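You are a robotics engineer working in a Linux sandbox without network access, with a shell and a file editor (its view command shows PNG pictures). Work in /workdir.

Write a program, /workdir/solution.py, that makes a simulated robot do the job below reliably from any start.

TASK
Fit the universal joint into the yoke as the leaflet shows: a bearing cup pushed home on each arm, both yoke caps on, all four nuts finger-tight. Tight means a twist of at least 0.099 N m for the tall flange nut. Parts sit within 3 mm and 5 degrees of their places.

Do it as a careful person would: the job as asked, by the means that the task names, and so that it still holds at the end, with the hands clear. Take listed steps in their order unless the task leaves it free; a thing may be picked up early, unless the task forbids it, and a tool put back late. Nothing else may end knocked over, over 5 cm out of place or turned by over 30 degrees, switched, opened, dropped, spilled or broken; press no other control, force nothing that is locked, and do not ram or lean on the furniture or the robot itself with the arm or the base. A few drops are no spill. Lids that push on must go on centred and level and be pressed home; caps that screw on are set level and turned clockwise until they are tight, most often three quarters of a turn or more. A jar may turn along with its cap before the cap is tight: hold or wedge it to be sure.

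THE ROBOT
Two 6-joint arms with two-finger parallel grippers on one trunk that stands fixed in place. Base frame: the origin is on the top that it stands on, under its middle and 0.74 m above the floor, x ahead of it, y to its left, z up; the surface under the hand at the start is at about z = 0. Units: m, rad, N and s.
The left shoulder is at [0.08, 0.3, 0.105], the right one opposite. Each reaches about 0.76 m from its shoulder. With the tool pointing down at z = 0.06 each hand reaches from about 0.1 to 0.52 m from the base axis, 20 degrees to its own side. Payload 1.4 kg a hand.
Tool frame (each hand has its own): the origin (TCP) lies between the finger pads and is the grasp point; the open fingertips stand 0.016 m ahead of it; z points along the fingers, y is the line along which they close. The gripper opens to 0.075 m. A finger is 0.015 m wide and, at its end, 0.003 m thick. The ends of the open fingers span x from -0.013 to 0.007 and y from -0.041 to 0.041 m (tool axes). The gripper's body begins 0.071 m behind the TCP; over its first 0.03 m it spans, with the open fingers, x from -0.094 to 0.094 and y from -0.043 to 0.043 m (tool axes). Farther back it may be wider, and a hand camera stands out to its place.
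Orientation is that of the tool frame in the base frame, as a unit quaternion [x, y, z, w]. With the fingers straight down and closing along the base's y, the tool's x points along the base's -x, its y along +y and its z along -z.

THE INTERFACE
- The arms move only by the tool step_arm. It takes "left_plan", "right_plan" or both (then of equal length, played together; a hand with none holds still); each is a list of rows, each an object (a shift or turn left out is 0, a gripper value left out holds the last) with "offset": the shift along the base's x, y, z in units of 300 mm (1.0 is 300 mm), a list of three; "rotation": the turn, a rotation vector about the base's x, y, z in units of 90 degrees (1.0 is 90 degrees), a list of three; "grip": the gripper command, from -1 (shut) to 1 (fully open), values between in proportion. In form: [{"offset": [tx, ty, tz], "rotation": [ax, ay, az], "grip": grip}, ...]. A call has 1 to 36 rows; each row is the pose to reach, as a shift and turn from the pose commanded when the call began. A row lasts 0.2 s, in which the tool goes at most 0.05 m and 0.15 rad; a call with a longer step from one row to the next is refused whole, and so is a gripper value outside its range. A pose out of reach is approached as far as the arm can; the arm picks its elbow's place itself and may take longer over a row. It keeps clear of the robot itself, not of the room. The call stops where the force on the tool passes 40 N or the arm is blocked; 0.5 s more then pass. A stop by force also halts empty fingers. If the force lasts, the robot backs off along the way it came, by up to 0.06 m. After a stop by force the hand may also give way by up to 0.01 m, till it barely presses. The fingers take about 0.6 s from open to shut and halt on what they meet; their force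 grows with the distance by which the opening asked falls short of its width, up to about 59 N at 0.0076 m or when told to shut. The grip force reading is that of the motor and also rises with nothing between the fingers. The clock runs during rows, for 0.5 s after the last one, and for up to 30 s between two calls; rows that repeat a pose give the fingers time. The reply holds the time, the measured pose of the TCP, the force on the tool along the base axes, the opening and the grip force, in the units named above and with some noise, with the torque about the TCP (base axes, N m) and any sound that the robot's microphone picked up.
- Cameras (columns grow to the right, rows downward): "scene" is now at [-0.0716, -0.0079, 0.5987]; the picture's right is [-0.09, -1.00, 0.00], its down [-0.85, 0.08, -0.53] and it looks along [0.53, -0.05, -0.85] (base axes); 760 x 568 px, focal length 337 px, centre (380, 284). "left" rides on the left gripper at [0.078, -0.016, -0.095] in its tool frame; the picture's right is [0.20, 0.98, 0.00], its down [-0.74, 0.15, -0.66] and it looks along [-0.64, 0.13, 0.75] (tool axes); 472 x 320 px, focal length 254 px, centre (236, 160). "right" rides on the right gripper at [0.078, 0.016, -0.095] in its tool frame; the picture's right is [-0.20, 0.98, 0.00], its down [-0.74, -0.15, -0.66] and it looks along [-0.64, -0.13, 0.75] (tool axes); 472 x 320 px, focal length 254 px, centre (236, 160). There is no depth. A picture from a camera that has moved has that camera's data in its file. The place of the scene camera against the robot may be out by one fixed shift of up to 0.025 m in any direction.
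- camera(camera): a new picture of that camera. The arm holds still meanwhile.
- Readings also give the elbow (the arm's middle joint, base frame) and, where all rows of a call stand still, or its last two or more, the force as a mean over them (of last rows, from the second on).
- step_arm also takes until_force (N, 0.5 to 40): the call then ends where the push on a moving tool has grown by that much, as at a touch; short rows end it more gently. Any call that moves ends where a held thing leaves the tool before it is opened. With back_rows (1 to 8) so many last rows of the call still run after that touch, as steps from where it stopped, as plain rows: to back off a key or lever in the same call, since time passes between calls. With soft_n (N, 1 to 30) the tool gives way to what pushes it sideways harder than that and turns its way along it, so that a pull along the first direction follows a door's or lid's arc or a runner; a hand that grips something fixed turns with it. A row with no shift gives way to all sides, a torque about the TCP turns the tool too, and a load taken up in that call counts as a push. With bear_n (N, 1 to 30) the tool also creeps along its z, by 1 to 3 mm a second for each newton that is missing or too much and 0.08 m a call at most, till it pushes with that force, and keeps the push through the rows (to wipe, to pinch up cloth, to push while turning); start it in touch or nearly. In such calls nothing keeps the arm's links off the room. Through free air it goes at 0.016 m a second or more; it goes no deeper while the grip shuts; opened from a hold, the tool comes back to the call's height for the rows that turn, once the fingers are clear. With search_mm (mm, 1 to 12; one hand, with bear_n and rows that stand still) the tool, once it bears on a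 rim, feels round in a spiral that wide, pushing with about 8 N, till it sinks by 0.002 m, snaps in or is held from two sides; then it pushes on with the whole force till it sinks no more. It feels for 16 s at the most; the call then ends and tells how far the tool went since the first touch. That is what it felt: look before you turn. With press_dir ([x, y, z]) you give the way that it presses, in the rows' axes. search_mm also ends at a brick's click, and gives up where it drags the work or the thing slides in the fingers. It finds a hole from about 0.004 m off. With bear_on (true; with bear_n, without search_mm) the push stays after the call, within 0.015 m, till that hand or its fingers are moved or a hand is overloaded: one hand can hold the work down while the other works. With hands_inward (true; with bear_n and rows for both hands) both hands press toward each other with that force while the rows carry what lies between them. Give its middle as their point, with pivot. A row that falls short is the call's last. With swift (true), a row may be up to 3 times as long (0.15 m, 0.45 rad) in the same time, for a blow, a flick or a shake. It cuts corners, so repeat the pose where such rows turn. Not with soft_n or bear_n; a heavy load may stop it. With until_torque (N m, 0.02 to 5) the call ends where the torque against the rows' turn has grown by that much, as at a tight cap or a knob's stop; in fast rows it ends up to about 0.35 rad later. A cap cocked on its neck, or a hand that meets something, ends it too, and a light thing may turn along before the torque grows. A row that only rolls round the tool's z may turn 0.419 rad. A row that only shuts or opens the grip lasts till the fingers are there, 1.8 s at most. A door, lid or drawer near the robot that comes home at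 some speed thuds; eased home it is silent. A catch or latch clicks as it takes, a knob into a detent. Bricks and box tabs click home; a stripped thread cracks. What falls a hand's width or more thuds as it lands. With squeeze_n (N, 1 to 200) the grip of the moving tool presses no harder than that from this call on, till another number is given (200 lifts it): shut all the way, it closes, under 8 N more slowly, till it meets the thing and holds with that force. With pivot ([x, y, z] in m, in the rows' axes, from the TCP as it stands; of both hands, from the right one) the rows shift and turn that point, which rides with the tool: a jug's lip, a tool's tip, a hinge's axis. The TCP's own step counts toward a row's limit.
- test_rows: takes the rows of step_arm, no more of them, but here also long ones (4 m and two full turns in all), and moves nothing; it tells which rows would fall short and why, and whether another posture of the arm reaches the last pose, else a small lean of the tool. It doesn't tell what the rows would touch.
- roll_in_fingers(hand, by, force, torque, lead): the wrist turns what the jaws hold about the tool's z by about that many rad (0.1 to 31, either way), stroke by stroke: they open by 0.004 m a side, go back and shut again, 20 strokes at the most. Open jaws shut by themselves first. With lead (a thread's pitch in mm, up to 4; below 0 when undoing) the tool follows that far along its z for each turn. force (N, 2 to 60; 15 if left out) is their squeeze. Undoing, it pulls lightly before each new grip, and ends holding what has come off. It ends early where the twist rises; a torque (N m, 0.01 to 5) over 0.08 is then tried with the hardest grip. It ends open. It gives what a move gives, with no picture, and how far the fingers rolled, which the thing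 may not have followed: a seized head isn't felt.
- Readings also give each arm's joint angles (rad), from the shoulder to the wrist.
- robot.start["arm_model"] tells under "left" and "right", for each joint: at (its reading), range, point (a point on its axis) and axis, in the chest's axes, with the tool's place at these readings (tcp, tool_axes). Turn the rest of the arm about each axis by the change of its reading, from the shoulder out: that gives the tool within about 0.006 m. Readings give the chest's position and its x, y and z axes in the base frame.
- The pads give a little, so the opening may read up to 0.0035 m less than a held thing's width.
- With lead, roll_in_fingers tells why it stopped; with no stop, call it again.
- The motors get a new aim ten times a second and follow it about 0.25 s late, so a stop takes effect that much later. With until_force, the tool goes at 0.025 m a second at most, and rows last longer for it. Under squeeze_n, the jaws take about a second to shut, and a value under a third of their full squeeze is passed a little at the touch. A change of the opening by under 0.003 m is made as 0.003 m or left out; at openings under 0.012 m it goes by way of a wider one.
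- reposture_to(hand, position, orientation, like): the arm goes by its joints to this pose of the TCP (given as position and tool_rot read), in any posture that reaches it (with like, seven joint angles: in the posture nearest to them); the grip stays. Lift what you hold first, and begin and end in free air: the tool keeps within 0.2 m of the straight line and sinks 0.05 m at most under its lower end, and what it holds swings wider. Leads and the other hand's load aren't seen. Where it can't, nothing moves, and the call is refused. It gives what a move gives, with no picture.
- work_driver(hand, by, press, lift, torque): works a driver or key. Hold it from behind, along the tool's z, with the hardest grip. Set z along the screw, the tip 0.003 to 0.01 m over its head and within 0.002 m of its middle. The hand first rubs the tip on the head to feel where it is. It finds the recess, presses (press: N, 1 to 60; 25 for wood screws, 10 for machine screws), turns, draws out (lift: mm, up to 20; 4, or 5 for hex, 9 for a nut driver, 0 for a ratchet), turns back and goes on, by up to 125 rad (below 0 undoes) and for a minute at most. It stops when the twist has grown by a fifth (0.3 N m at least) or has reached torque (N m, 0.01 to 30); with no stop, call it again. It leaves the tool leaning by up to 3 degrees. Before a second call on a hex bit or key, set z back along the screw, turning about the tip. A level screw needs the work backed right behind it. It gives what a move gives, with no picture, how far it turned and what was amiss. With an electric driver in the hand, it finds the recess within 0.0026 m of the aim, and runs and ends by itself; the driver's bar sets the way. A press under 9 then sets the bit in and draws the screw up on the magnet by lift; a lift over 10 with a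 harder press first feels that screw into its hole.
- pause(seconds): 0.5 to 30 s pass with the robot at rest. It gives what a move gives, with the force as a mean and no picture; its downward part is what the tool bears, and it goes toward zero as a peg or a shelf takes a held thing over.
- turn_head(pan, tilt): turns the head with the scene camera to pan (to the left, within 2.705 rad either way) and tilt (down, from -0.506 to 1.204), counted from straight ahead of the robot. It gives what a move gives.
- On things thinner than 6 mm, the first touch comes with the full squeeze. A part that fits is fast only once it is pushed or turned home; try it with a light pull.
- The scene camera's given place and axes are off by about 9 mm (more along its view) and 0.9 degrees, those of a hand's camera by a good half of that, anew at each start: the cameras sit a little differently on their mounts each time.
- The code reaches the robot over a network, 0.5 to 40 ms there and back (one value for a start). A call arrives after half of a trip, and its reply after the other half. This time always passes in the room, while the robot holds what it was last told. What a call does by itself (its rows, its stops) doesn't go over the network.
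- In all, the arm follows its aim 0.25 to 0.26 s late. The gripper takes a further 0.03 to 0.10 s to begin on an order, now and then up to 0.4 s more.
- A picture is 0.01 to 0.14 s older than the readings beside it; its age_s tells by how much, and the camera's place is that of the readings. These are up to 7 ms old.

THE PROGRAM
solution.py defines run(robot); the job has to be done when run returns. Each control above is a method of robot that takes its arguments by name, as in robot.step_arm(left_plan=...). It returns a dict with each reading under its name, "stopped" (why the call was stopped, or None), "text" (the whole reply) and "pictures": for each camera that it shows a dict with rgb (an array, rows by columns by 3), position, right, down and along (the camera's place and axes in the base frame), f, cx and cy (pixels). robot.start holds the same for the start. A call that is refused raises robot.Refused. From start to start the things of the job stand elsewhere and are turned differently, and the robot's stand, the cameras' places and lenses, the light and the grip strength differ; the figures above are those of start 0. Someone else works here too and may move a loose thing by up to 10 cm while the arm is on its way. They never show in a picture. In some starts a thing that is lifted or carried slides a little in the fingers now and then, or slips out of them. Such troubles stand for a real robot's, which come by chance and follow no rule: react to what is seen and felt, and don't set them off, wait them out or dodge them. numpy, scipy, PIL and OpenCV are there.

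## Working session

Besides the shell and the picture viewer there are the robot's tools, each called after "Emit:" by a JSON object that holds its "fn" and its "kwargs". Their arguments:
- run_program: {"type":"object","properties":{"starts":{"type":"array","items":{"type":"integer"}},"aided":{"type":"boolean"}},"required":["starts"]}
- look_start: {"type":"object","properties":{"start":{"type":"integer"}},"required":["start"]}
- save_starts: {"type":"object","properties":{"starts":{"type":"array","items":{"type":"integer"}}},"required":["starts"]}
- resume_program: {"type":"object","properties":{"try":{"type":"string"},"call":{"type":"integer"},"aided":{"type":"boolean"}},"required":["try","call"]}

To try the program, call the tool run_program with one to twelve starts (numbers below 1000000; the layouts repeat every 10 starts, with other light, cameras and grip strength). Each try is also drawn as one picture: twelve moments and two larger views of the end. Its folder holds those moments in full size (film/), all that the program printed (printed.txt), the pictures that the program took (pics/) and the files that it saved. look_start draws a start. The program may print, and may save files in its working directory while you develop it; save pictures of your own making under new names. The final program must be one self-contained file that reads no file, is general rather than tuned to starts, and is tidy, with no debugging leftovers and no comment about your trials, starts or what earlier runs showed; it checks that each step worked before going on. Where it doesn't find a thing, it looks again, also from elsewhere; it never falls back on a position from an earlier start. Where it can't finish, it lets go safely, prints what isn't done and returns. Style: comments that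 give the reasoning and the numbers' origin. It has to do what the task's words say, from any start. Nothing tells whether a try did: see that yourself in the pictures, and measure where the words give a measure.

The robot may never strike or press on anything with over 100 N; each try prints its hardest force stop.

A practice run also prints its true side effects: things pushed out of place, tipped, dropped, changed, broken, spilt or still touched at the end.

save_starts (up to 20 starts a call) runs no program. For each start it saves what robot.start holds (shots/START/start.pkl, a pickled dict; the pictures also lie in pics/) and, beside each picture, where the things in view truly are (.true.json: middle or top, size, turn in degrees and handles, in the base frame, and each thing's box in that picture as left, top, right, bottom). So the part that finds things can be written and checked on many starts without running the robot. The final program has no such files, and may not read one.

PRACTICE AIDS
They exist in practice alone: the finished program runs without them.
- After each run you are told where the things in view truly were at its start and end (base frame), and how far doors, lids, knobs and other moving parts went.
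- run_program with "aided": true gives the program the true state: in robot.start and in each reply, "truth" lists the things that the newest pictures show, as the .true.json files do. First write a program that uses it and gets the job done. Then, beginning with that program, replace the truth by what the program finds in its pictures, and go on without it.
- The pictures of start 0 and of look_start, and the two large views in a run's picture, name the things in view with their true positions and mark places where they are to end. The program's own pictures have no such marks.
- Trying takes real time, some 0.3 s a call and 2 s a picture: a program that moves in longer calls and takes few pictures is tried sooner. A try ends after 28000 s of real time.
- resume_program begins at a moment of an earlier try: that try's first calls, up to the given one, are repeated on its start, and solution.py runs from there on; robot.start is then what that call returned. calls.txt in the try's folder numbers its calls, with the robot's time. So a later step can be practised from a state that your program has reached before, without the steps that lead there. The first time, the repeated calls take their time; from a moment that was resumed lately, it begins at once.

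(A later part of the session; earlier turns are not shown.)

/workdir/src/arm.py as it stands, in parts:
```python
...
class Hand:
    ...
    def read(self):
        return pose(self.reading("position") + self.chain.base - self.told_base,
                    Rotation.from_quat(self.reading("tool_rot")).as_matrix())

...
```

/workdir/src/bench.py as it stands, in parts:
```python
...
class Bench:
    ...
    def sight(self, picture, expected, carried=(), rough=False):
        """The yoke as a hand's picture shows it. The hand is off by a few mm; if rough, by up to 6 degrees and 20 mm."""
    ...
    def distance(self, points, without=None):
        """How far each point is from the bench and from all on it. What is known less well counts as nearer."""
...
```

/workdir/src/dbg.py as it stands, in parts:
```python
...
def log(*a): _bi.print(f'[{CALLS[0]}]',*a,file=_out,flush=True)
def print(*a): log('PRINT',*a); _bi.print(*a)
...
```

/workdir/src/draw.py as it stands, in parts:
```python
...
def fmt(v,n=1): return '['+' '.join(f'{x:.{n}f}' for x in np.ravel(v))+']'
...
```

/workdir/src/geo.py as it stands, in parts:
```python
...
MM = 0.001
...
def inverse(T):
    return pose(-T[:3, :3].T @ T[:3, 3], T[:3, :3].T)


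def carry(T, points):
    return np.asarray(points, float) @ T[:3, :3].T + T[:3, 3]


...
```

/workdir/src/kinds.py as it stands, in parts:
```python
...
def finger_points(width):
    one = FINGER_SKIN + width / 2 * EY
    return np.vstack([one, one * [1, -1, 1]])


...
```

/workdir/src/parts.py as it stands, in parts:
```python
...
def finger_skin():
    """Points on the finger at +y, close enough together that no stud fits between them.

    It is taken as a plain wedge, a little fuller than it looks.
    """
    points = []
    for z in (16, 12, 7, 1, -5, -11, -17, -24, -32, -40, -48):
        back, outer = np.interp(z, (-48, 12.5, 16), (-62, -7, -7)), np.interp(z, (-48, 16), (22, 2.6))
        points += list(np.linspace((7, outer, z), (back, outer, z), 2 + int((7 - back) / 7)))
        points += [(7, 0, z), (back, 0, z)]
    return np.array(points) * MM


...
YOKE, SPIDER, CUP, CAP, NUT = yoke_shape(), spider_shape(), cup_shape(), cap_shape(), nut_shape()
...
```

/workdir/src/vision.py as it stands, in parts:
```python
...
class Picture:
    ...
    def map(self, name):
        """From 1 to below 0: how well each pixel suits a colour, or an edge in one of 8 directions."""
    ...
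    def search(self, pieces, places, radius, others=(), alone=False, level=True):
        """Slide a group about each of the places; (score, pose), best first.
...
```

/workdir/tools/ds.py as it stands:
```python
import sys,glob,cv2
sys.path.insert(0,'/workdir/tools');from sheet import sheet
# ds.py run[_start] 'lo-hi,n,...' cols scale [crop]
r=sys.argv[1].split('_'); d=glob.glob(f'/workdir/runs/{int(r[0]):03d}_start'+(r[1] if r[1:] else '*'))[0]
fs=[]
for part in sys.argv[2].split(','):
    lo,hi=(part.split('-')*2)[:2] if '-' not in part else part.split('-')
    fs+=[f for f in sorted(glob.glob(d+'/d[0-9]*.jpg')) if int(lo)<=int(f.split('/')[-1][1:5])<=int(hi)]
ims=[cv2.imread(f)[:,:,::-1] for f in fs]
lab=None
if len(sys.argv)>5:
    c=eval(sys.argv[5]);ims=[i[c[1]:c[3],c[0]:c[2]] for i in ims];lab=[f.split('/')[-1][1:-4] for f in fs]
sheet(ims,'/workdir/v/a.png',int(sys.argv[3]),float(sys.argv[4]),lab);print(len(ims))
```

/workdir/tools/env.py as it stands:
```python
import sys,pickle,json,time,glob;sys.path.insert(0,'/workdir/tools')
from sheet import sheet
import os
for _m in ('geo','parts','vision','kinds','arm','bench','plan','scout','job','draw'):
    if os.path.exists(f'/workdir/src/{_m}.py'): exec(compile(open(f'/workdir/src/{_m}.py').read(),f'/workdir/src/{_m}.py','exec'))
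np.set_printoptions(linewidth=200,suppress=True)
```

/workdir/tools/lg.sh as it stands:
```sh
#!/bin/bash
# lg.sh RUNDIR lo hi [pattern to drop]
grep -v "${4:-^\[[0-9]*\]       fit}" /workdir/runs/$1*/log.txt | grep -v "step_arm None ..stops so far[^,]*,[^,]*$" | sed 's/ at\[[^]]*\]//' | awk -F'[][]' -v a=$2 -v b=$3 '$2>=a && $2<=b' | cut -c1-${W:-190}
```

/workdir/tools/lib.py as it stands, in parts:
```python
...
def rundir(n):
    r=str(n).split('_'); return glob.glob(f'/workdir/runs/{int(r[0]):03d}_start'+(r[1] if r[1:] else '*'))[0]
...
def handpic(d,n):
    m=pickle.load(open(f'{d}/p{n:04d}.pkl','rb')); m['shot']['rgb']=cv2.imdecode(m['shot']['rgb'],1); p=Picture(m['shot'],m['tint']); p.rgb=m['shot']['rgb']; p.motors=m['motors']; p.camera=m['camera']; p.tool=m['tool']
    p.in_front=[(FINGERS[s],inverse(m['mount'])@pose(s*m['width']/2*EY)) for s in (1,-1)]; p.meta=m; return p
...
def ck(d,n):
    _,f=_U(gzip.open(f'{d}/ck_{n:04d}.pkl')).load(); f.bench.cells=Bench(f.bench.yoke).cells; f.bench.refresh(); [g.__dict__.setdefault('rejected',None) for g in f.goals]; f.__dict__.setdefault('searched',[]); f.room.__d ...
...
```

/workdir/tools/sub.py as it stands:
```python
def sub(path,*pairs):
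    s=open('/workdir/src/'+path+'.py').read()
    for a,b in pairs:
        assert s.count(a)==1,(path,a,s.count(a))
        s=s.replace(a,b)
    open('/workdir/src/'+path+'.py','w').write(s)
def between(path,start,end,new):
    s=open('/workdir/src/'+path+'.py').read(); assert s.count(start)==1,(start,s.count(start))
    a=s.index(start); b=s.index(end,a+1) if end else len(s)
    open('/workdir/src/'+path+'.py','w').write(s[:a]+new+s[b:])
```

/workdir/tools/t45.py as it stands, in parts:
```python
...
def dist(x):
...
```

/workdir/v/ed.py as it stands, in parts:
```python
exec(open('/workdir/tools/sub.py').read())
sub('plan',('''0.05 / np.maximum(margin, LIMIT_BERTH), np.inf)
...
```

```bash
cd /workdir && cat > tools/t80.py <<'E'
# each failed work_in: aside, and force / off seat by step
import re,glob,sys,numpy as np
for d in sorted(sum((glob.glob(f'/workdir/runs/{int(n):03d}_start*') for n in sys.argv[1:]),[])):
    seq=None
    for l in open(d+'/log.txt'):
        if '> achieve' in l: goal=l.split('achieve ')[1].split(' t=')[0]
        m=re.search(r'^(\[\d+\]) > work_in Choice\(\S+ (\w)\w+ .*\) (\[.*?\]) t=',l)
        if m: seq=[m[1],m[2],m[3].replace('-0.0','0').replace('0.0','0')]
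        if seq is None: continue
        m=re.search(r'press -> .*?\) (\S+)N',l)
        if m: F=m[1][0]
        m=re.search(r'watch.*off seat\[(.*?)\]',l)
        if m: seq.append(f'{F}N({m[1]})')
        m=re.search(r'< work_in (\S+)',l)
        if m:
            catch=2 if 'spider' in goal else 10 if 'saddle' in goal else 8 if 'free' in goal else 12 if 'cap' in goal else 2.5
            if float(m[1])*1e3>catch: print(d[-7:],goal[-14:],' '.join(seq))
            seq=None
E
python3 tools/t80.py 43 44 | cut -c1-220
```

```text
start18 e first saddle [89] r [0 0 0.7] 0N(-17.3 0.8 0.2) 2N(-17.4 0.4 -0.3) 4N(-17.2 -0.3 0.8)
start18 the second nut [586] r [0 0 0.7] 0N(2.3 1.4 8.3) 2N(-0.1 -0.3 3.5) 2N(0.6 0.8 1.7) 2N(-0.3 -0.3 2.8) 4N(-0.3 -0.1 2.6)
start18 the second nut [606] r [0.2 -0.1 0.7] 0N(-0.2 -0.2 2.8) 0N(-0.3 -0.3 2.8) 2N(-0.3 -0.1 2.8) 4N(-0.3 0.0 2.7)
start22 the second nut [735] r [0 0 0.7] 0N(-0.5 1.2 5.3) 2N(-0.6 1.1 5.3) 4N(-0.8 0.9 5.1)
start37 the second cap [566] l [0 0 0.7] 0N(-1.1 -3.0 30.8) 0N(-0.3 -2.8 30.7) 2N(2.1 -2.2 30.9) 4N(2.4 -2.1 30.9)
start30 e first saddle [95] r [0 0 0.7] 0N(-17.3 -3.4 -0.1) 2N(-17.3 -1.1 -0.2) 4N(-16.3 -0.2 1.7) 4N(-16.2 0.2 -0.5)
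start31 e first saddle [120] l [0 0 0.7] 0N(-14.1 0.2 0.6) 0N(-12.3 0.4 1.9) 2N(-11.2 0.4 2.3) 2N(-11.4 0.4 1.9) 4N(-10.9 0.5 2.5)
start31 e first saddle [142] l [0 0 1.6] 0N(-14.3 -0.1 1.3) 0N(-12.0 0.1 0.6) 2N(-11.3 0.2 0.7) 4N(-11.3 0.2 0.8)
start31 e first saddle [162] l [0 0 -0.2] 0N(-18.6 2.4 1.4) 2N(-10.4 -0.1 1.3) 2N(-10.8 0.3 3.0) 4N(-10.5 0.4 3.1)
start31 e first saddle [182] l [0 0 2.4] 0N(-13.8 0.0 1.1) 0N(-11.6 0.0 1.1) 2N(-10.3 0.3 2.8) 2N(-10.8 0.2 2.6) 4N(-10.1 0.3 3.2)
start31 e first saddle [204] l [0 0 -1.0] 0N(-18.6 1.0 -2.1) 2N(-10.5 0.0 -0.5) 2N(-11.7 0.3 0.2) 4N(-11.0 0.2 0.4)
start31 e first saddle [222] l [0 0 0.7] 0N(-15.0 -0.0 3.1) 0N(-12.3 0.2 2.0) 2N(-10.4 0.3 3.1) 2N(-10.7 0.3 3.5) 4N(-10.2 0.3 3.7)
start34 e first saddle [131] l [0 0 0.7] 0N(-16.5 -0.6 0.8) 2N(-11.7 0.2 1.2) 2N(-11.6 -0.1 3.5) 4N(-10.5 0.1 4.2) 4N(-10.8 -0.0 4.4)
start34 e first saddle [153] l [0 0 1.6] 0N(-15.3 -0.5 1.1) 0N(-13.2 -0.3 1.6) 2N(-10.9 -0.0 3.3) 2N(-11.0 -0.0 3.6) 4N(-10.6 0.1 3.8)
start34 e first saddle [175] l [0 0 -0.2] 0N(-13.7 0.1 -0.8) 0N(-12.9 -0.2 0.3) 2N(-12.6 -0.2 -0.2) 4N(-12.5 -0.2 -0.0)
start34 e first saddle [193] l [0 0 2.4] 0N(-15.8 -1.2 3.7) 0N(-15.8 -1.8 5.4) 2N(-16.1 1.4 5.0) 4N(-16.1 1.4 4.1)
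start34 e first saddle [211] l [0 0 -1.0] 0N(-12.8 0.3 -0.2) 0N(-13.5 -0.6 0.3) 2N(-12.6 -0.2 0.2) 4N(-12.3 -0.3 1.3)
start34 e first saddle [233] l [0 0 0.7] 0N(-14.3 0.6 0.4) 0N(-13.2 -0.3 1.2) 2N(-12.3 -0.3 1.2) 4N(-11.9 -0.3 1.6)
start34 e first saddle [253] l [0 0 1.6] 0N(-13.8 0.3 0.1) 0N(-13.3 -0.4 0.6) 2N(-10.9 0.2 2.6) 2N(-11.6 -0.1 2.4) 4N(-11.0 -0.0 2.7)
start34 e first saddle [275] l [0 0 -0.2] 0N(-14.1 -0.7 0.1) 0N(-13.2 -0.5 -0.1) 2N(-12.4 -0.4 -0.0) 4N(-12.6 -0.4 0.0)
start34 e first saddle [295] l [0 0 2.5] 0N(-13.9 -0.3 0.1) 0N(-12.6 -0.1 0.8) 2N(-11.2 0.1 2.3) 2N(-11.5 0.3 2.0) 4N(-11.0 0.1 2.5)
start34 e first saddle [315] l [0 0 -1.1] 0N(-19.2 -2.6 -0.1) 2N(-12.3 0.5 -0.4) 2N(-12.7 -0.5 0.6) 4N(-12.2 -0.3 0.6)
start34 the first nut [693] r [0 0 0.7] 0N(-1.5 0.4 4.3) 2N(-0.3 0.5 4.6) 4N(-2.1 1.9 4.4)
start34 the fourth nut [1127] r [0 0 0.7] 0N(1.9 -0.2 4.2) 2N(2.0 0.1 4.2) 4N(1.9 0.1 4.2)
start34 the fourth nut [1143] r [0.8 -0.5 0.7] 0N(0.8 2.2 4.4) 2N(0.8 2.3 4.4) 4N(0.8 2.3 4.5)
start35 the first cap [356] r [0 0 0.7] 0N(0.6 -3.0 30.7) 0N(0.5 -2.8 30.7) 2N(0.5 -2.4 30.7) 4N(0.4 -2.4 30.7)
start39  second saddle [173] r [0 0 0.7] 0N(-15.5 0.7 0.9) 0N(-14.5 0.7 1.3) 2N(-13.2 -0.3 1.1) 2N(-13.0 -0.0 1.2) 4N(-13.0 0.0 1.5)
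start39  second saddle [191] r [0 0 1.6] 0N(-15.2 0.4 2.7) 0N(-15.5 -0.2 2.8) 2N(-15.6 -0.4 2.4) 4N(-15.7 -0.5 2.0)
start39  second saddle [209] r [0 0 -0.2] 0N(-14.8 0.0 -0.1) 0N(-13.6 0.6 0.5) 2N(-13.3 0.4 0.4) 4N(-13.0 0.3 0.4)
start39  second saddle [227] r [0 0 2.5] 0N(-15.0 0.7 2.5) 0N(-14.8 0.7 3.2) 2N(-15.0 0.4 2.3) 4N(-15.2 0.3 2.3)
start39  second saddle [247] r [0 0 -1.1] 0N(-14.0 -0.0 0.8) 0N(-13.8 0.6 1.1) 2N(-13.4 0.4 0.4) 4N(-13.1 0.0 1.2)
start39 first free arm [420] r [0 0 0.7] 0N(-15.9 -1.0 2.3) 0N(-15.6 -0.6 2.8) 2N(-16.1 1.7 2.8) 4N(-15.9 1.6 2.2)
start39 the third nut [920] r [0 0 0.7] 0N(-1.1 -1.4 5.6) 2N(-1.0 -1.3 5.6) 4N(-0.9 -1.2 5.5)
start39 the third nut [934] r [-1.0 -0.6 0.7] 0N(0.5 0.4 5.5) 2N(0.6 0.2 5.6) 4N(0.6 0.2 5.6)
start39 the third nut [950] r [1.0 0.6 0.7] 0N(-0.9 2.7 5.5) 2N(-1.0 2.7 5.6) 4N(-1.0 2.6 5.6)
start42 e first saddle [110] r [0 0 0.7] 0N(-17.2 2.5 -2.4) 2N(-17.1 1.3 0.0) 4N(-17.1 0.2 -0.6)
start42 the first cap [438] r [0 0 0.7] 0N(-1.6 -0.4 30.3) 0N(-1.3 0.1 29.7) 2N(-0.0 -0.3 29.9) 4N(0.6 -1.0 29.1)
start42 the first cap [454] r [-1.2 0 0.7] 0N(-1.1 2.3 29.8) 0N(-0.3 1.8 29.7) 2N(1.4 2.2 29.7) 4N(0.9 0.1 29.0)
start43 the second cap [426] r [0 0 0.7] 0N(3.3 -0.0 30.4) 0N(3.5 0.1 30.6) 2N(4.0 -0.0 30.5) 4N(3.9 0.1 30.7)
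start47 e first saddle [121] l [0 0 0.7] 0N(-16.0 -0.5 1.2) 0N(-13.7 -0.1 2.2) 2N(-11.7 0.2 2.1) 2N(-11.7 0.0 2.9) 4N(-11.3 -0.2 3.5)
start47 e first saddle [143] l [0 0 1.6] 0N(-15.6 -0.8 3.0) 0N(-15.2 -1.0 3.9) 2N(-15.4 -0.1 2.8) 4N(-15.5 0.1 2.6)
start47 e first saddle [159] l [0 0 -0.2] 0N(-19.5 -1.3 2.4) 2N(-12.7 0.2 0.1) 2N(-12.6 -0.0 2.6) 4N(-11.5 -0.1 3.0) 4N(-11.6 -0.2 3.6)
start47 e first saddle [181] l [0 0 2.5] 0N(-14.0 -0.2 0.7) 0N(-12.6 -0.1 2.1) 2N(-11.4 0.1 3.0) 2N(-11.7 -0.0 2.6) 4N(-11.4 -0.1 3.1)
start47 e first saddle [203] l [0 0 -1.1] 0N(-13.3 -0.2 -0.4) 0N(-13.4 -0.7 0.4) 2N(-12.6 -0.0 0.5) 4N(-12.7 -0.3 0.8)
start47 e first saddle [221] l [0 0 0.7] 0N(-14.9 -0.8 1.7) 0N(-13.3 -0.4 1.5) 2N(-11.3 -0.2 2.9) 2N(-11.3 -0.1 3.4) 4N(-10.8 -0.2 3.9)
start47 e first saddle [239] l [0 0 1.6] 0N(-15.8 -0.6 1.9) 0N(-15.3 -1.1 3.9) 2N(-15.6 0.6 4.2) 4N(-15.7 0.6 3.2)
start47 e first saddle [255] l [0 0 -0.2] 0N(-14.0 0.0 0.5) 0N(-12.9 -0.2 1.2) 2N(-11.5 -0.1 2.5) 2N(-11.4 -0.1 2.9) 4N(-11.0 -0.5 3.5)
start47 e first saddle [277] l [0 0 2.4] 0N(-13.1 0.5 -0.3) 0N(-13.0 -0.3 1.5) 2N(-11.4 0.1 1.7) 2N(-11.8 0.0 1.9) 4N(-11.5 0.0 2.1)
start47 e first saddle [297] l [0 0 -1.0] 0N(-18.7 -1.4 0.5) 2N(-12.0 -0.0 -0.5) 2N(-12.7 -0.6 1.4) 4N(-12.1 -0.5 1.9)
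start48 the fourth nut [851] r [0 0 0.7] 0N(0.1 1.7 5.1) 2N(-0.3 2.0 5.2) 4N(-0.5 2.1 5.1)
```

```bash
cd /workdir && cat > tools/t81.py <<'E'
# fingers against the yoke in given pictures
exec(open('/workdir/tools/lib.py').read())
for a in sys.argv[1:]:
    r,ns=a.split(':'); d=rundir(r); cks=sorted(int(x[-8:-4]) for x in glob.glob(d+'/ck_*.pkl'))
    for n in map(int,ns.split(',')):
        f=ck(d,max(k for k in cks if k<=n)); pic=handpic(d,n); yoke=f.bench.yoke
        m=f.bench.sight(pic,yoke); T=inverse(m.place)@pic.tool
        pts=finger_points(pic.meta['width']); P=carry(T,pts); dist=YOKE.distance(P); k=np.argsort(dist)[:3]
        print(r,n,f'share {m.share:.2f} tool at',fmt(T[:3,3]/MM,1),'z',fmt(T[:3,2],2),'x',fmt(T[:3,0],2),'|',[(fmt(pts[i]/MM,0),fmt(P[i]/MM,1),round(dist[i]/MM,1)) for i in k])
E
python3 tools/t81.py 44_34:163,183,141 44_47:131,213 44_39:183 44_31:132,152 44_30:120
```

```text
44_34 163 share 0.85 tool at [47.7 0.6 84.3] z [0.35 0.01 -0.94] x [-0.94 0.02 -0.35] | [('[7 -23 -11]', '[37.0 -22.8 91.8]', np.float32(0.2)), ('[7 23 -11]', '[37.6 24.0 92.4]', np.float32(0.7)), ('[7 -25 -17]', '[34.9 -24.6 97.4]', np.float32(1.4))]
44_34 183 share 0.81 tool at [49.8 0.4 80.2] z [0.34 0.00 -0.94] x [-0.94 0.00 -0.34] | [('[7 -25 -17]', '[37.5 -24.8 93.7]', np.float32(0.9)), ('[7 25 -17]', '[37.5 25.6 93.8]', np.float32(1.3)), ('[7 23 -11]', '[39.5 23.8 88.1]', np.float32(2.6))]
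44_34 141 share 0.83 tool at [47.4 0.2 85.1] z [0.36 0.00 -0.93] x [-0.93 0.01 -0.36] | [('[7 -23 -11]', '[36.8 -23.2 92.7]', np.float32(-0.1)), ('[7 23 -11]', '[37.1 23.6 93.0]', np.float32(0.2)), ('[7 -22 -5]', '[38.9 -21.3 87.1]', np.float32(2.1))]
44_47 131 share 0.86 tool at [48.2 0.5 83.2] z [0.35 0.00 -0.94] x [-0.94 0.01 -0.35] | [('[7 -25 -17]', '[35.6 -24.7 96.6]', np.float32(0.6)), ('[7 -23 -11]', '[37.7 -22.8 91.0]', np.float32(0.8)), ('[7 25 -17]', '[35.9 25.7 96.8]', np.float32(0.8))]
44_47 213 share 0.83 tool at [59.6 1.7 79.5] z [0.34 -0.00 -0.94] x [-0.94 -0.00 -0.34] | [('[7 -27 -24]', '[45.0 -25.7 99.8]', np.float32(9.0)), ('[7 27 -24]', '[44.9 29.0 99.7]', np.float32(9.4)), ('[7 25 -17]', '[47.2 26.9 93.1]', np.float32(10.4))]
44_39 183 share 0.83 tool at [-49.1 0.0 81.8] z [-0.35 -0.01 -0.94] x [0.94 0.00 -0.35] | [('[7 25 -17]', '[-36.5 -25.0 95.4]', np.float32(0.2)), ('[7 -25 -17]', '[-36.7 25.3 95.2]', np.float32(0.5)), ('[7 23 -11]', '[-38.6 -23.2 89.7]', np.float32(1.7))]
44_31 132 share 0.86 tool at [62.2 -4.1 83.3] z [0.31 -0.00 -0.95] x [-0.95 0.00 -0.31] | [('[7 26 -17]', '[50.4 21.5 97.3]', np.float32(13.6)), ('[7 28 -24]', '[48.3 23.7 103.9]', np.float32(13.9)), ('[7 -13 -24]', '[48.0 -16.9 104.0]', np.float32(13.9))]
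44_31 152 share 0.92 tool at [62.7 -3.3 81.4] z [0.31 0.00 -0.95] x [-0.95 0.00 -0.31] | [('[7 28 -24]', '[48.8 24.4 102.2]', np.float32(13.4)), ('[7 -13 -24]', '[48.6 -16.3 102.0]', np.float32(13.5)), ('[7 -28 -24]', '[48.6 -31.0 102.0]', np.float32(13.8))]Traceback (most recent call last):
  File "/workdir/tools/t81.py", line 6, in <module>
    f=ck(d,max(k for k in cks if k<=n)); pic=handpic(d,n); yoke=f.bench.yoke
                                             ~~~~~~~^^^^^
  File "<string>", line 8, in handpic
FileNotFoundError: [Errno 2] No such file or directory: '/workdir/runs/044_start30/p0120.pkl'
```

```bash
cd /workdir && python3 - <<'E'
exec(open('/workdir/tools/sub.py').read())
sub('parts',('''        points += [(7, 0, z), (back, 0, z)]''','''        points += [(x, y, z) for x in (7, back) for y in np.linspace(0, outer, 2 + int(outer / 7))[:-1]]'''))
E
W=230 tools/lg.sh 044_start31 1005 1030 | cut -c1-230 | head -40; echo; W=230 tools/lg.sh 044_start42 515 545 | cut -c1-230 | head -60
```

```text
[1005] > achieve the fourth nut t=1750.0 real=2265
[1005] > pick t=1750.0 real=2265
[1005] > inspect [172.0 -40.0 8.0] nut 1.0000 t=1750.0 real=2265
[1005] > visit [172.0 -40.0 8.0] t=1750.0 real=2265
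[1006]    open_to 0.0750 ->  (0.0s) w=75.0 g=0.0 F=[0.3, 0.0, 1.1] M=[0.0, 0.01, 0.01]
[1007]    travel ->  (0.2s) right miss[-1.0 -0.4 0.5 0.5 0.2 0.5] q=[72 4 112 63 -0 -68] w=75.0 g=0.1 F=[0.7, 0.6, 0.9] M=[-0.01, 0.06, 0.03]
[1008]    identify  [172.0 -40.0 8.0] 1.0000 ->  (1.3s) 
[1008] < inspect 
[1008] > inspect [124.0 -168.0 8.0] nut 0.9950 t=1755.9 real=2271
[1008] > visit [124.0 -168.0 8.0] t=1755.9 real=2271
[1009]    travel ->  (0.3s) right miss[1.2 0.4 0.7 -0.3 0.3 -0.1] q=[49 -20 133 68 -0 29] w=75.0 g=0.1 F=[0.7, 2.9, 1.4] M=[-0.03, -0.03, 0.05]
[1010]    identify  [124.0 -168.0 8.0] 0.9950 ->  (1.4s) 
[1010] < inspect 
[1010] > rescan [226.6 -100.9 0.0] t=1764.1 real=2278
[1012] > inspect [72.0 -140.0 8.0] nut 0.9900 t=1767.0 real=2280
[1012] > visit [72.0 -140.0 8.0] t=1767.0 real=2280
[1013]    travel ->  (0.1s) right miss[-0.8 0.0 -0.6 0.2 0.2 -0.4] q=[77 -18 131 66 -0 17] w=75.0 g=0.1 F=[0.3, -0.8, 0.0] M=[-0.01, 0.02, -0.04]
[1014]    identify  [76.5 -133.5 8.0] 0.7900 -> nut[74.9 -137.6 7.8 23.8 112.9 102.3] truth [1 1 -1] y148.0 t93 (1.9s) 
[1014] < inspect 
[1014]    find nut [226.6 -100.9 0.0] -> nut[74.9 -137.6 7.8 23.8 112.9 102.3] truth [1 1 -1] y148.0 t93 (7.7s) 
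[1014]    pick nut[74.9 -137.6 7.8 23.8 112.9 102.3] truth [1 1 -1] y148.0 t93 -> Choice(3.3 left w=0.015 short=None grasp[0.0 12.7 4.8 90.7 -90.7 52.4])
[1014] > park t=1769.9 real=2285
[1015]    travel ->  (0.2s) right miss[0.5 0.3 1.2 -0.2 0.2 -0.2] q=[-10 25 60 81 -1 1] w=75.0 g=0.0 F=[-4.9, 0.7, -3.1] M=[-0.01, -0.05, -0.02]
[1016]    open_to 0.0290 ->  (0.0s) w=29.1 g=0.0 F=[-0.6, 0.2, -0.3] M=[0.03, 0.01, 0.02]
[1017]    travel ->  (0.2s) left miss[1.1 0.9 1.6 0.1 -0.2 0.5] q=[-87 21 100 28 12 32] w=29.1 g=0.1 F=[-0.2, 0.0, 2.2] M=[0.03, -0.02, 0.04]
[1018] > confirm  nut[74.9 -137.6 7.8 23.8 112.9 102.3] truth [1 1 -1] y148.0 t93 t=1785.3 real=2293
[1018]    identify  [74.9 -137.6 7.8] ->  (1.5s) 
[1018]       locate merit 0.87
[1018]    relocate -> [73.8 -139.9 9.0 23.3 112.8 102.7] (0.1s) truth [2 3 -2] y148.0 t93
[1019]     step_arm None ["left hand out of reach, approached as far as the arm can: row 1 (row 1: the arm would meet the robot's body; short by 0.004 m and 0.0 rad)"]
[1019]    glide -> out of reach (0.0s) miss[1.5 2.8 19.3 -0.0 -0.0 -0.0] w=29.1 g=0.0 F=[0.6, 0.0, 2.4] M=[0.08, 0.0, 0.03]
[1020]    glide ->  (0.0s) miss[-0.4 -1.8 -2.9 -0.1 0.0 0.1] w=29.1 g=0.2 F=[-0.4, -0.5, -2.6] M=[-0.02, -0.06, 0.02]
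[1020] PRINT Working on the fourth nut: the hand met something.
[1020] > pick t=1789.0 real=2297
[1020]    find nut [226.6 -100.9 0.0] -> nut[73.8 -139.9 7.8 23.4 113.1 102.5] truth [2 3 -1] y148.0 t93 (0.0s) 
[1020]    pick nut[73.8 -139.9 7.8 23.4 113.1 102.5] truth [2 3 -1] y148.0 t93 -> Choice(3.5 right w=0.015 short=None grasp[0.0 12.7 4.8 90.7 90.7 -52.4])
[1020] > park t=1789.0 real=2297
[1021]    open_to 0.0750 ->  (0.0s) w=74.9 g=0.2 F=[0.0, 2.2, -1.4] M=[-0.05, 0.0, 0.02]
[1022]    travel ->  (0.2s) left miss[-0.6 -0.5 0.6 -0.1 -0.3 -0.3] q=[-10 -20 76 79 1 -12] w=74.9 g=0.0 F=[-1.3, 0.2, -2.0] M=[0.0, -0.09, 0.0]
[1023]    open_to 0.0290 ->  (0.0s) w=29.0 g=0.0 F=[1.0, -0.6, -0.1] M=[-0.02, -0.01, 0.02]

[515]    press ->  (0.0s) 1.0N miss[-0.3 0.2 0.1 -0.3 -0.1 -0.2] w=15.7 g=56.3 F=[0.1, -5.1, 1.7] M=[0.05, -0.13, 0.03]
[516]    open_to 0.0227 ->  (0.0s) w=22.7 g=0.1 F=[-1.2, -1.8, -0.1] M=[-0.05, 0.0, 0.03]
[517]    glide ->  (0.0s) miss[2.1 -0.0 0.5 0.0 -0.4 -0.4] w=22.7 g=0.0 F=[0.5, 0.1, -2.3] M=[-0.05, 0.01, -0.01]
[517] > finish t=963.3 real=1567
[517] > check t=963.3 real=1567
[517] > visit [266.5 -51.8 87.5] cap[266.2 -51.0 77.5 -0.7 0.2 0.3] truth [2 -1 -1] y179.0 t0 [0.0 0.0 1000.0] t=963.3 real=1567
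[518]    open_to 0.0750 ->  (0.0s) w=74.9 g=0.1 F=[1.1, -3.5, 1.3] M=[0.01, 0.0, 0.03]
[519]    travel ->  (0.2s) left miss[-1.6 0.2 -0.9 0.4 -0.1 -0.2] q=[-58 11 90 57 11 78] w=74.9 g=0.1 F=[0.8, -2.7, 1.3] M=[0.07, -0.01, -0.03]
[520]       through 0.49 score 0.40 along 0.72
[520]    measure -> [266.9 -51.5 75.3 -1.5 -0.1 0.2] (0.2s) off seat[0.3 0.3 -0.2] truth [1 -0 1] y179.0 t0
[520] > achieve the first nut t=967.9 real=1574
[520] > pick t=967.9 real=1575
[520]    find nut [266.9 -84.8 0.0] -> nut[318.6 -74.8 16.5 0.0 0.0 14.9] truth [1 -1 1] y103.0 t0 (0.0s) 
[520]    pick nut[318.6 -74.8 16.5 0.0 0.0 14.9] truth [1 -1 1] y103.0 t0 -> Choice(inf right w=0.013000000000000001 short=None grasp[0.0 0.0 13.5 0.0 180.0 0.0])
[520]    shove nut[318.6 -74.8 16.5 0.0 0.0 14.9] truth [1 -1 1] y103.0 t0 Choice(inf right w=0.013000000000000001 short=None grasp[0.0 0.0 13.5 0.0 180.0 0.0]) -> Choice(inf right w=0.013000000000000001 short=None grasp[0.0 0.0 1
[520] > inspect [318.6 -74.8 16.5] nut t=967.9 real=1581
[520] > visit [318.6 -74.8 16.5] t=967.9 real=1581
[521]    travel ->  (0.1s) left miss[0.0 -1.1 0.7 -0.4 0.4 0.5] q=[-59 21 87 52 -3 81] w=74.9 g=0.1 F=[-2.8, 4.1, -1.2] M=[0.0, 0.08, -0.02]
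[522]    identify  [308.8 -85.2 8.0] 0.8000 -> nut[318.0 -75.1 16.5 0.0 0.0 17.3] truth [2 -1 1] y103.0 t0 (1.0s) 
[522] < inspect 
[522] PRINT Working on the first nut: there is no way to take the nut.
[522] > pick t=975.8 real=1589
[522]    find nut [266.9 -84.8 0.0] -> nut[318.0 -75.1 16.5 0.0 0.0 17.3] truth [2 -1 1] y103.0 t0 (0.0s) 
[522]    pick nut[318.0 -75.1 16.5 0.0 0.0 17.3] truth [2 -1 1] y103.0 t0 -> Choice(3.3 left w=0.015 short=None grasp[2.8 1.6 14.2 39.0 -145.5 10.4])
[523]    open_to 0.0290 ->  (0.0s) w=28.6 g=0.0 F=[-0.5, 0.7, 0.0] M=[-0.01, -0.01, 0.0]
[525]    travel ->  (0.4s) left miss[0.3 2.0 3.3 -0.2 0.1 0.1] q=[-38 49 58 76 30 -85] w=28.6 g=0.1 F=[-6.9, 5.4, -1.3] M=[-0.05, -0.01, 0.04]
[526] > confirm  nut[318.0 -75.1 16.5 0.0 0.0 17.3] truth [2 -1 1] y103.0 t0 t=989.7 real=1600
[526]    identify  [318.0 -75.1 16.5] -> nut[318.2 -75.9 16.5 0.0 0.0 11.4] truth [2 0 1] y103.0 t0 (1.5s) 
[526]       locate merit 1.32
[526]    relocate -> [318.3 -75.8 17.5 -0.1 0.0 19.7] (0.1s) truth [2 0 -1] y103.0 t0
[527]    glide ->  (0.0s) miss[-0.9 2.1 9.2 -1.6 1.1 0.2] w=28.6 g=0.1 F=[5.0, 5.7, 11.2] M=[0.11, 0.09, -0.17]
[528]    glide ->  (0.0s) miss[-1.5 -1.3 -4.2 -0.3 0.5 0.1] w=28.6 g=0.0 F=[-0.5, -0.4, -0.3] M=[-0.04, 0.01, 0.02]
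[528] PRINT Working on the first nut: the hand met something.
[528] > pick t=994.5 real=1607
[528]    find nut [266.9 -84.8 0.0] -> nut[318.3 -75.8 16.5 0.0 0.0 19.7] truth [2 0 1] y103.0 t0 (0.0s) 
[528]    pick nut[318.3 -75.8 16.5 0.0 0.0 19.7] truth [2 0 1] y103.0 t0 -> Choice(4.9 right w=0.015 short=None grasp[4.9 -2.8 13.3 -44.1 -164.5 -3.9])
[528] > park t=994.5 real=1607
[530]    open_to 0.0750 ->  (0.0s) w=75.1 g=0.0 F=[-0.9, -0.7, 0.3] M=[0.0, -0.01, -0.01]
[531]    travel ->  (0.4s) left miss[1.8 1.4 0.7 -0.5 -0.7 -0.0] q=[2 26 71 82 1 -2] w=75.1 g=0.0 F=[7.0, -0.3, 1.5] M=[-0.02, -0.02, 0.05]
[532]    open_to 0.0290 ->  (0.0s) w=30.6 g=0.1 F=[0.0, -0.2, -1.0] M=[0.03, 0.0, 0.01]
[533]    travel ->  (0.2s) right miss[-1.0 -3.1 -0.4 0.3 0.0 0.3] q=[31 31 81 75 -7 40] w=30.6 g=0.1 F=[-5.2, -4.0, -0.9] M=[-0.03, -0.04, 0.03]
[534] > confirm  nut[318.3 -75.8 16.5 0.0 0.0 19.7] truth [2 0 1] y103.0 t0 t=1011.0 real=1623
[534]    identify  [318.3 -75.8 16.5] -> nut[318.3 -75.3 16.6 -0.3 0.4 12.6] truth [2 -0 0] y103.0 t0 (1.3s) 
[534]       locate merit 1.25
[534]    relocate -> [318.0 -75.1 17.6 0.0 0.0 16.1] (0.1s) truth [2 -1 -1] y103.0 t0
[535]    glide ->  (0.0s) miss[0.5 1.8 -0.2 -0.2 -0.0 0.1] w=30.6 g=0.0 F=[2.5, 1.5, -0.1] M=[-0.04, 0.01, 0.01]
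[536]       locate merit 0.00
[536] PRINT Working on the first nut: the nut is no longer where it was.
[536] > pick t=1014.3 real=1629
[536]    find nut [318.0 -75.1 0.0] -> nut[271.2 -371.7 6.5 0.0 0.0 2.5] truth [2 2 0] y33.0 t0 (0.0s) 
[536]    pick nut[271.2 -371.7 6.5 0.0 0.0 2.5] truth [2 2 0] y33.0 t0 -> Choice(0.7 right w=0.013000000000000001 short=None grasp[1.3 0.0 14.5 0.0 170.0 0.0])
[538]    open_to 0.0270 ->  (0.0s) w=26.6 g=0.1 F=[4.2, 2.2, 0.4] M=[-0.01, 0.05, -0.07]
[539]    travel ->  (0.4s) right miss[0.1 -0.4 1.0 0.3 -0.0 0.0] q=[-18 -6 125 52 -4 -20] w=26.6 g=0.0 F=[2.3, 0.3, 0.6] M=[0.03, 0.06, -0.03]
[540] > confirm  nut[271.2 -371.7 6.5 0.0 0.0 2.5] truth [2 2 0] y33.0 t0 t=1024.5 real=1639
[540]    identify  [271.2 -371.7 6.5] -> nut[271.5 -371.5 6.5 0.0 0.0 3.7] truth [1 2 0] y33.0 t0 (1.3s) 
[540]       locate merit 1.49
[540]    relocate -> [271.5 -371.5 6.0 -0.1 -0.3 3.8] (0.1s) truth [1 2 1] y33.0 t0
[541]    glide ->  (0.0s) miss[0.1 -0.8 -1.8 0.1 -0.1 -0.1] w=26.6 g=0.1 F=[-1.3, 0.7, 1.9] M=[0.0, 0.06, -0.03]
[542]       locate merit 1.50
[542]    relocate -> [271.8 -370.6 5.7 -0.1 -0.5 3.8] (0.2s) truth [1 1 1] y33.0 t0
```

```bash
cd /workdir && grep -n "PRINT\|> achieve\| pick \|shove" runs/044_start42/log.txt | sed -n '/first nut/,$p' | cut -c1-210 | head -40; python3 tools/ds.py 44_42 '526,534,536,522' 2 1 >/dev/null
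```

```text
1471:[520] > achieve the first nut t=967.9 real=1574
1472:[520] > pick t=967.9 real=1575
1474:[520]    pick nut[318.6 -74.8 16.5 0.0 0.0 14.9] truth [1 -1 1] y103.0 t0 -> Choice(inf right w=0.013000000000000001 short=None grasp[0.0 0.0 13.5 0.0 180.0 0.0])
1475:[520]    shove nut[318.6 -74.8 16.5 0.0 0.0 14.9] truth [1 -1 1] y103.0 t0 Choice(inf right w=0.013000000000000001 short=None grasp[0.0 0.0 13.5 0.0 180.0 0.0]) -> Choice(inf right w=0.013000000000000001 s
1483:[522] PRINT Working on the first nut: there is no way to take the nut.
1484:[522] > pick t=975.8 real=1589
1486:[522]    pick nut[318.0 -75.1 16.5 0.0 0.0 17.3] truth [2 -1 1] y103.0 t0 -> Choice(3.3 left w=0.015 short=None grasp[2.8 1.6 14.2 39.0 -145.5 10.4])
1500:[528] PRINT Working on the first nut: the hand met something.
1501:[528] > pick t=994.5 real=1607
1503:[528]    pick nut[318.3 -75.8 16.5 0.0 0.0 19.7] truth [2 0 1] y103.0 t0 -> Choice(4.9 right w=0.015 short=None grasp[4.9 -2.8 13.3 -44.1 -164.5 -3.9])
1525:[536] PRINT Working on the first nut: the nut is no longer where it was.
1526:[536] > pick t=1014.3 real=1629
1528:[536]    pick nut[271.2 -371.7 6.5 0.0 0.0 2.5] truth [2 2 0] y33.0 t0 -> Choice(0.7 right w=0.013000000000000001 short=None grasp[1.3 0.0 14.5 0.0 170.0 0.0])
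1720:[667] > achieve the second nut t=1232.0 real=1867
1721:[667] > pick t=1232.0 real=1867
1744:[676]    pick nut[251.8 -187.2 6.5 0.0 0.0 55.5] truth [0 0 0] y-156.0 t0 -> Choice(0.7 right w=0.013000000000000001 short=None grasp[0.6 -1.1 14.5 85.6 148.2 -7.5])
1948:[810] > achieve the third nut t=1469.7 real=2047
1949:[810] > pick t=1469.7 real=2048
1974:[820]    pick nut[353.9 -94.2 6.5 0.0 0.0 21.3] truth [2 -1 1] y-75.0 t0 -> Choice(0.7 right w=0.013000000000000001 short=None grasp[-0.5 -0.9 14.5 -81.0 140.4 14.3])
2160:[944] > achieve the fourth nut t=1707.2 real=2231
2161:[944] > pick t=1707.2 real=2232
2171:[947]    pick nut[318.5 -75.5 16.5 0.0 0.0 10.1] truth [1 -0 1] y103.0 t0 -> Choice(5.6 left w=0.015 short=None grasp[3.6 2.1 12.8 41.5 -155.1 7.3])
2390:[1082] > achieve the cup of the first free arm t=1959.7 real=2425
2404:[1085] > achieve the cup of the second free arm t=1963.0 real=2428
2419:[1088] PRINT The joint is fitted and the nuts are tight.
```

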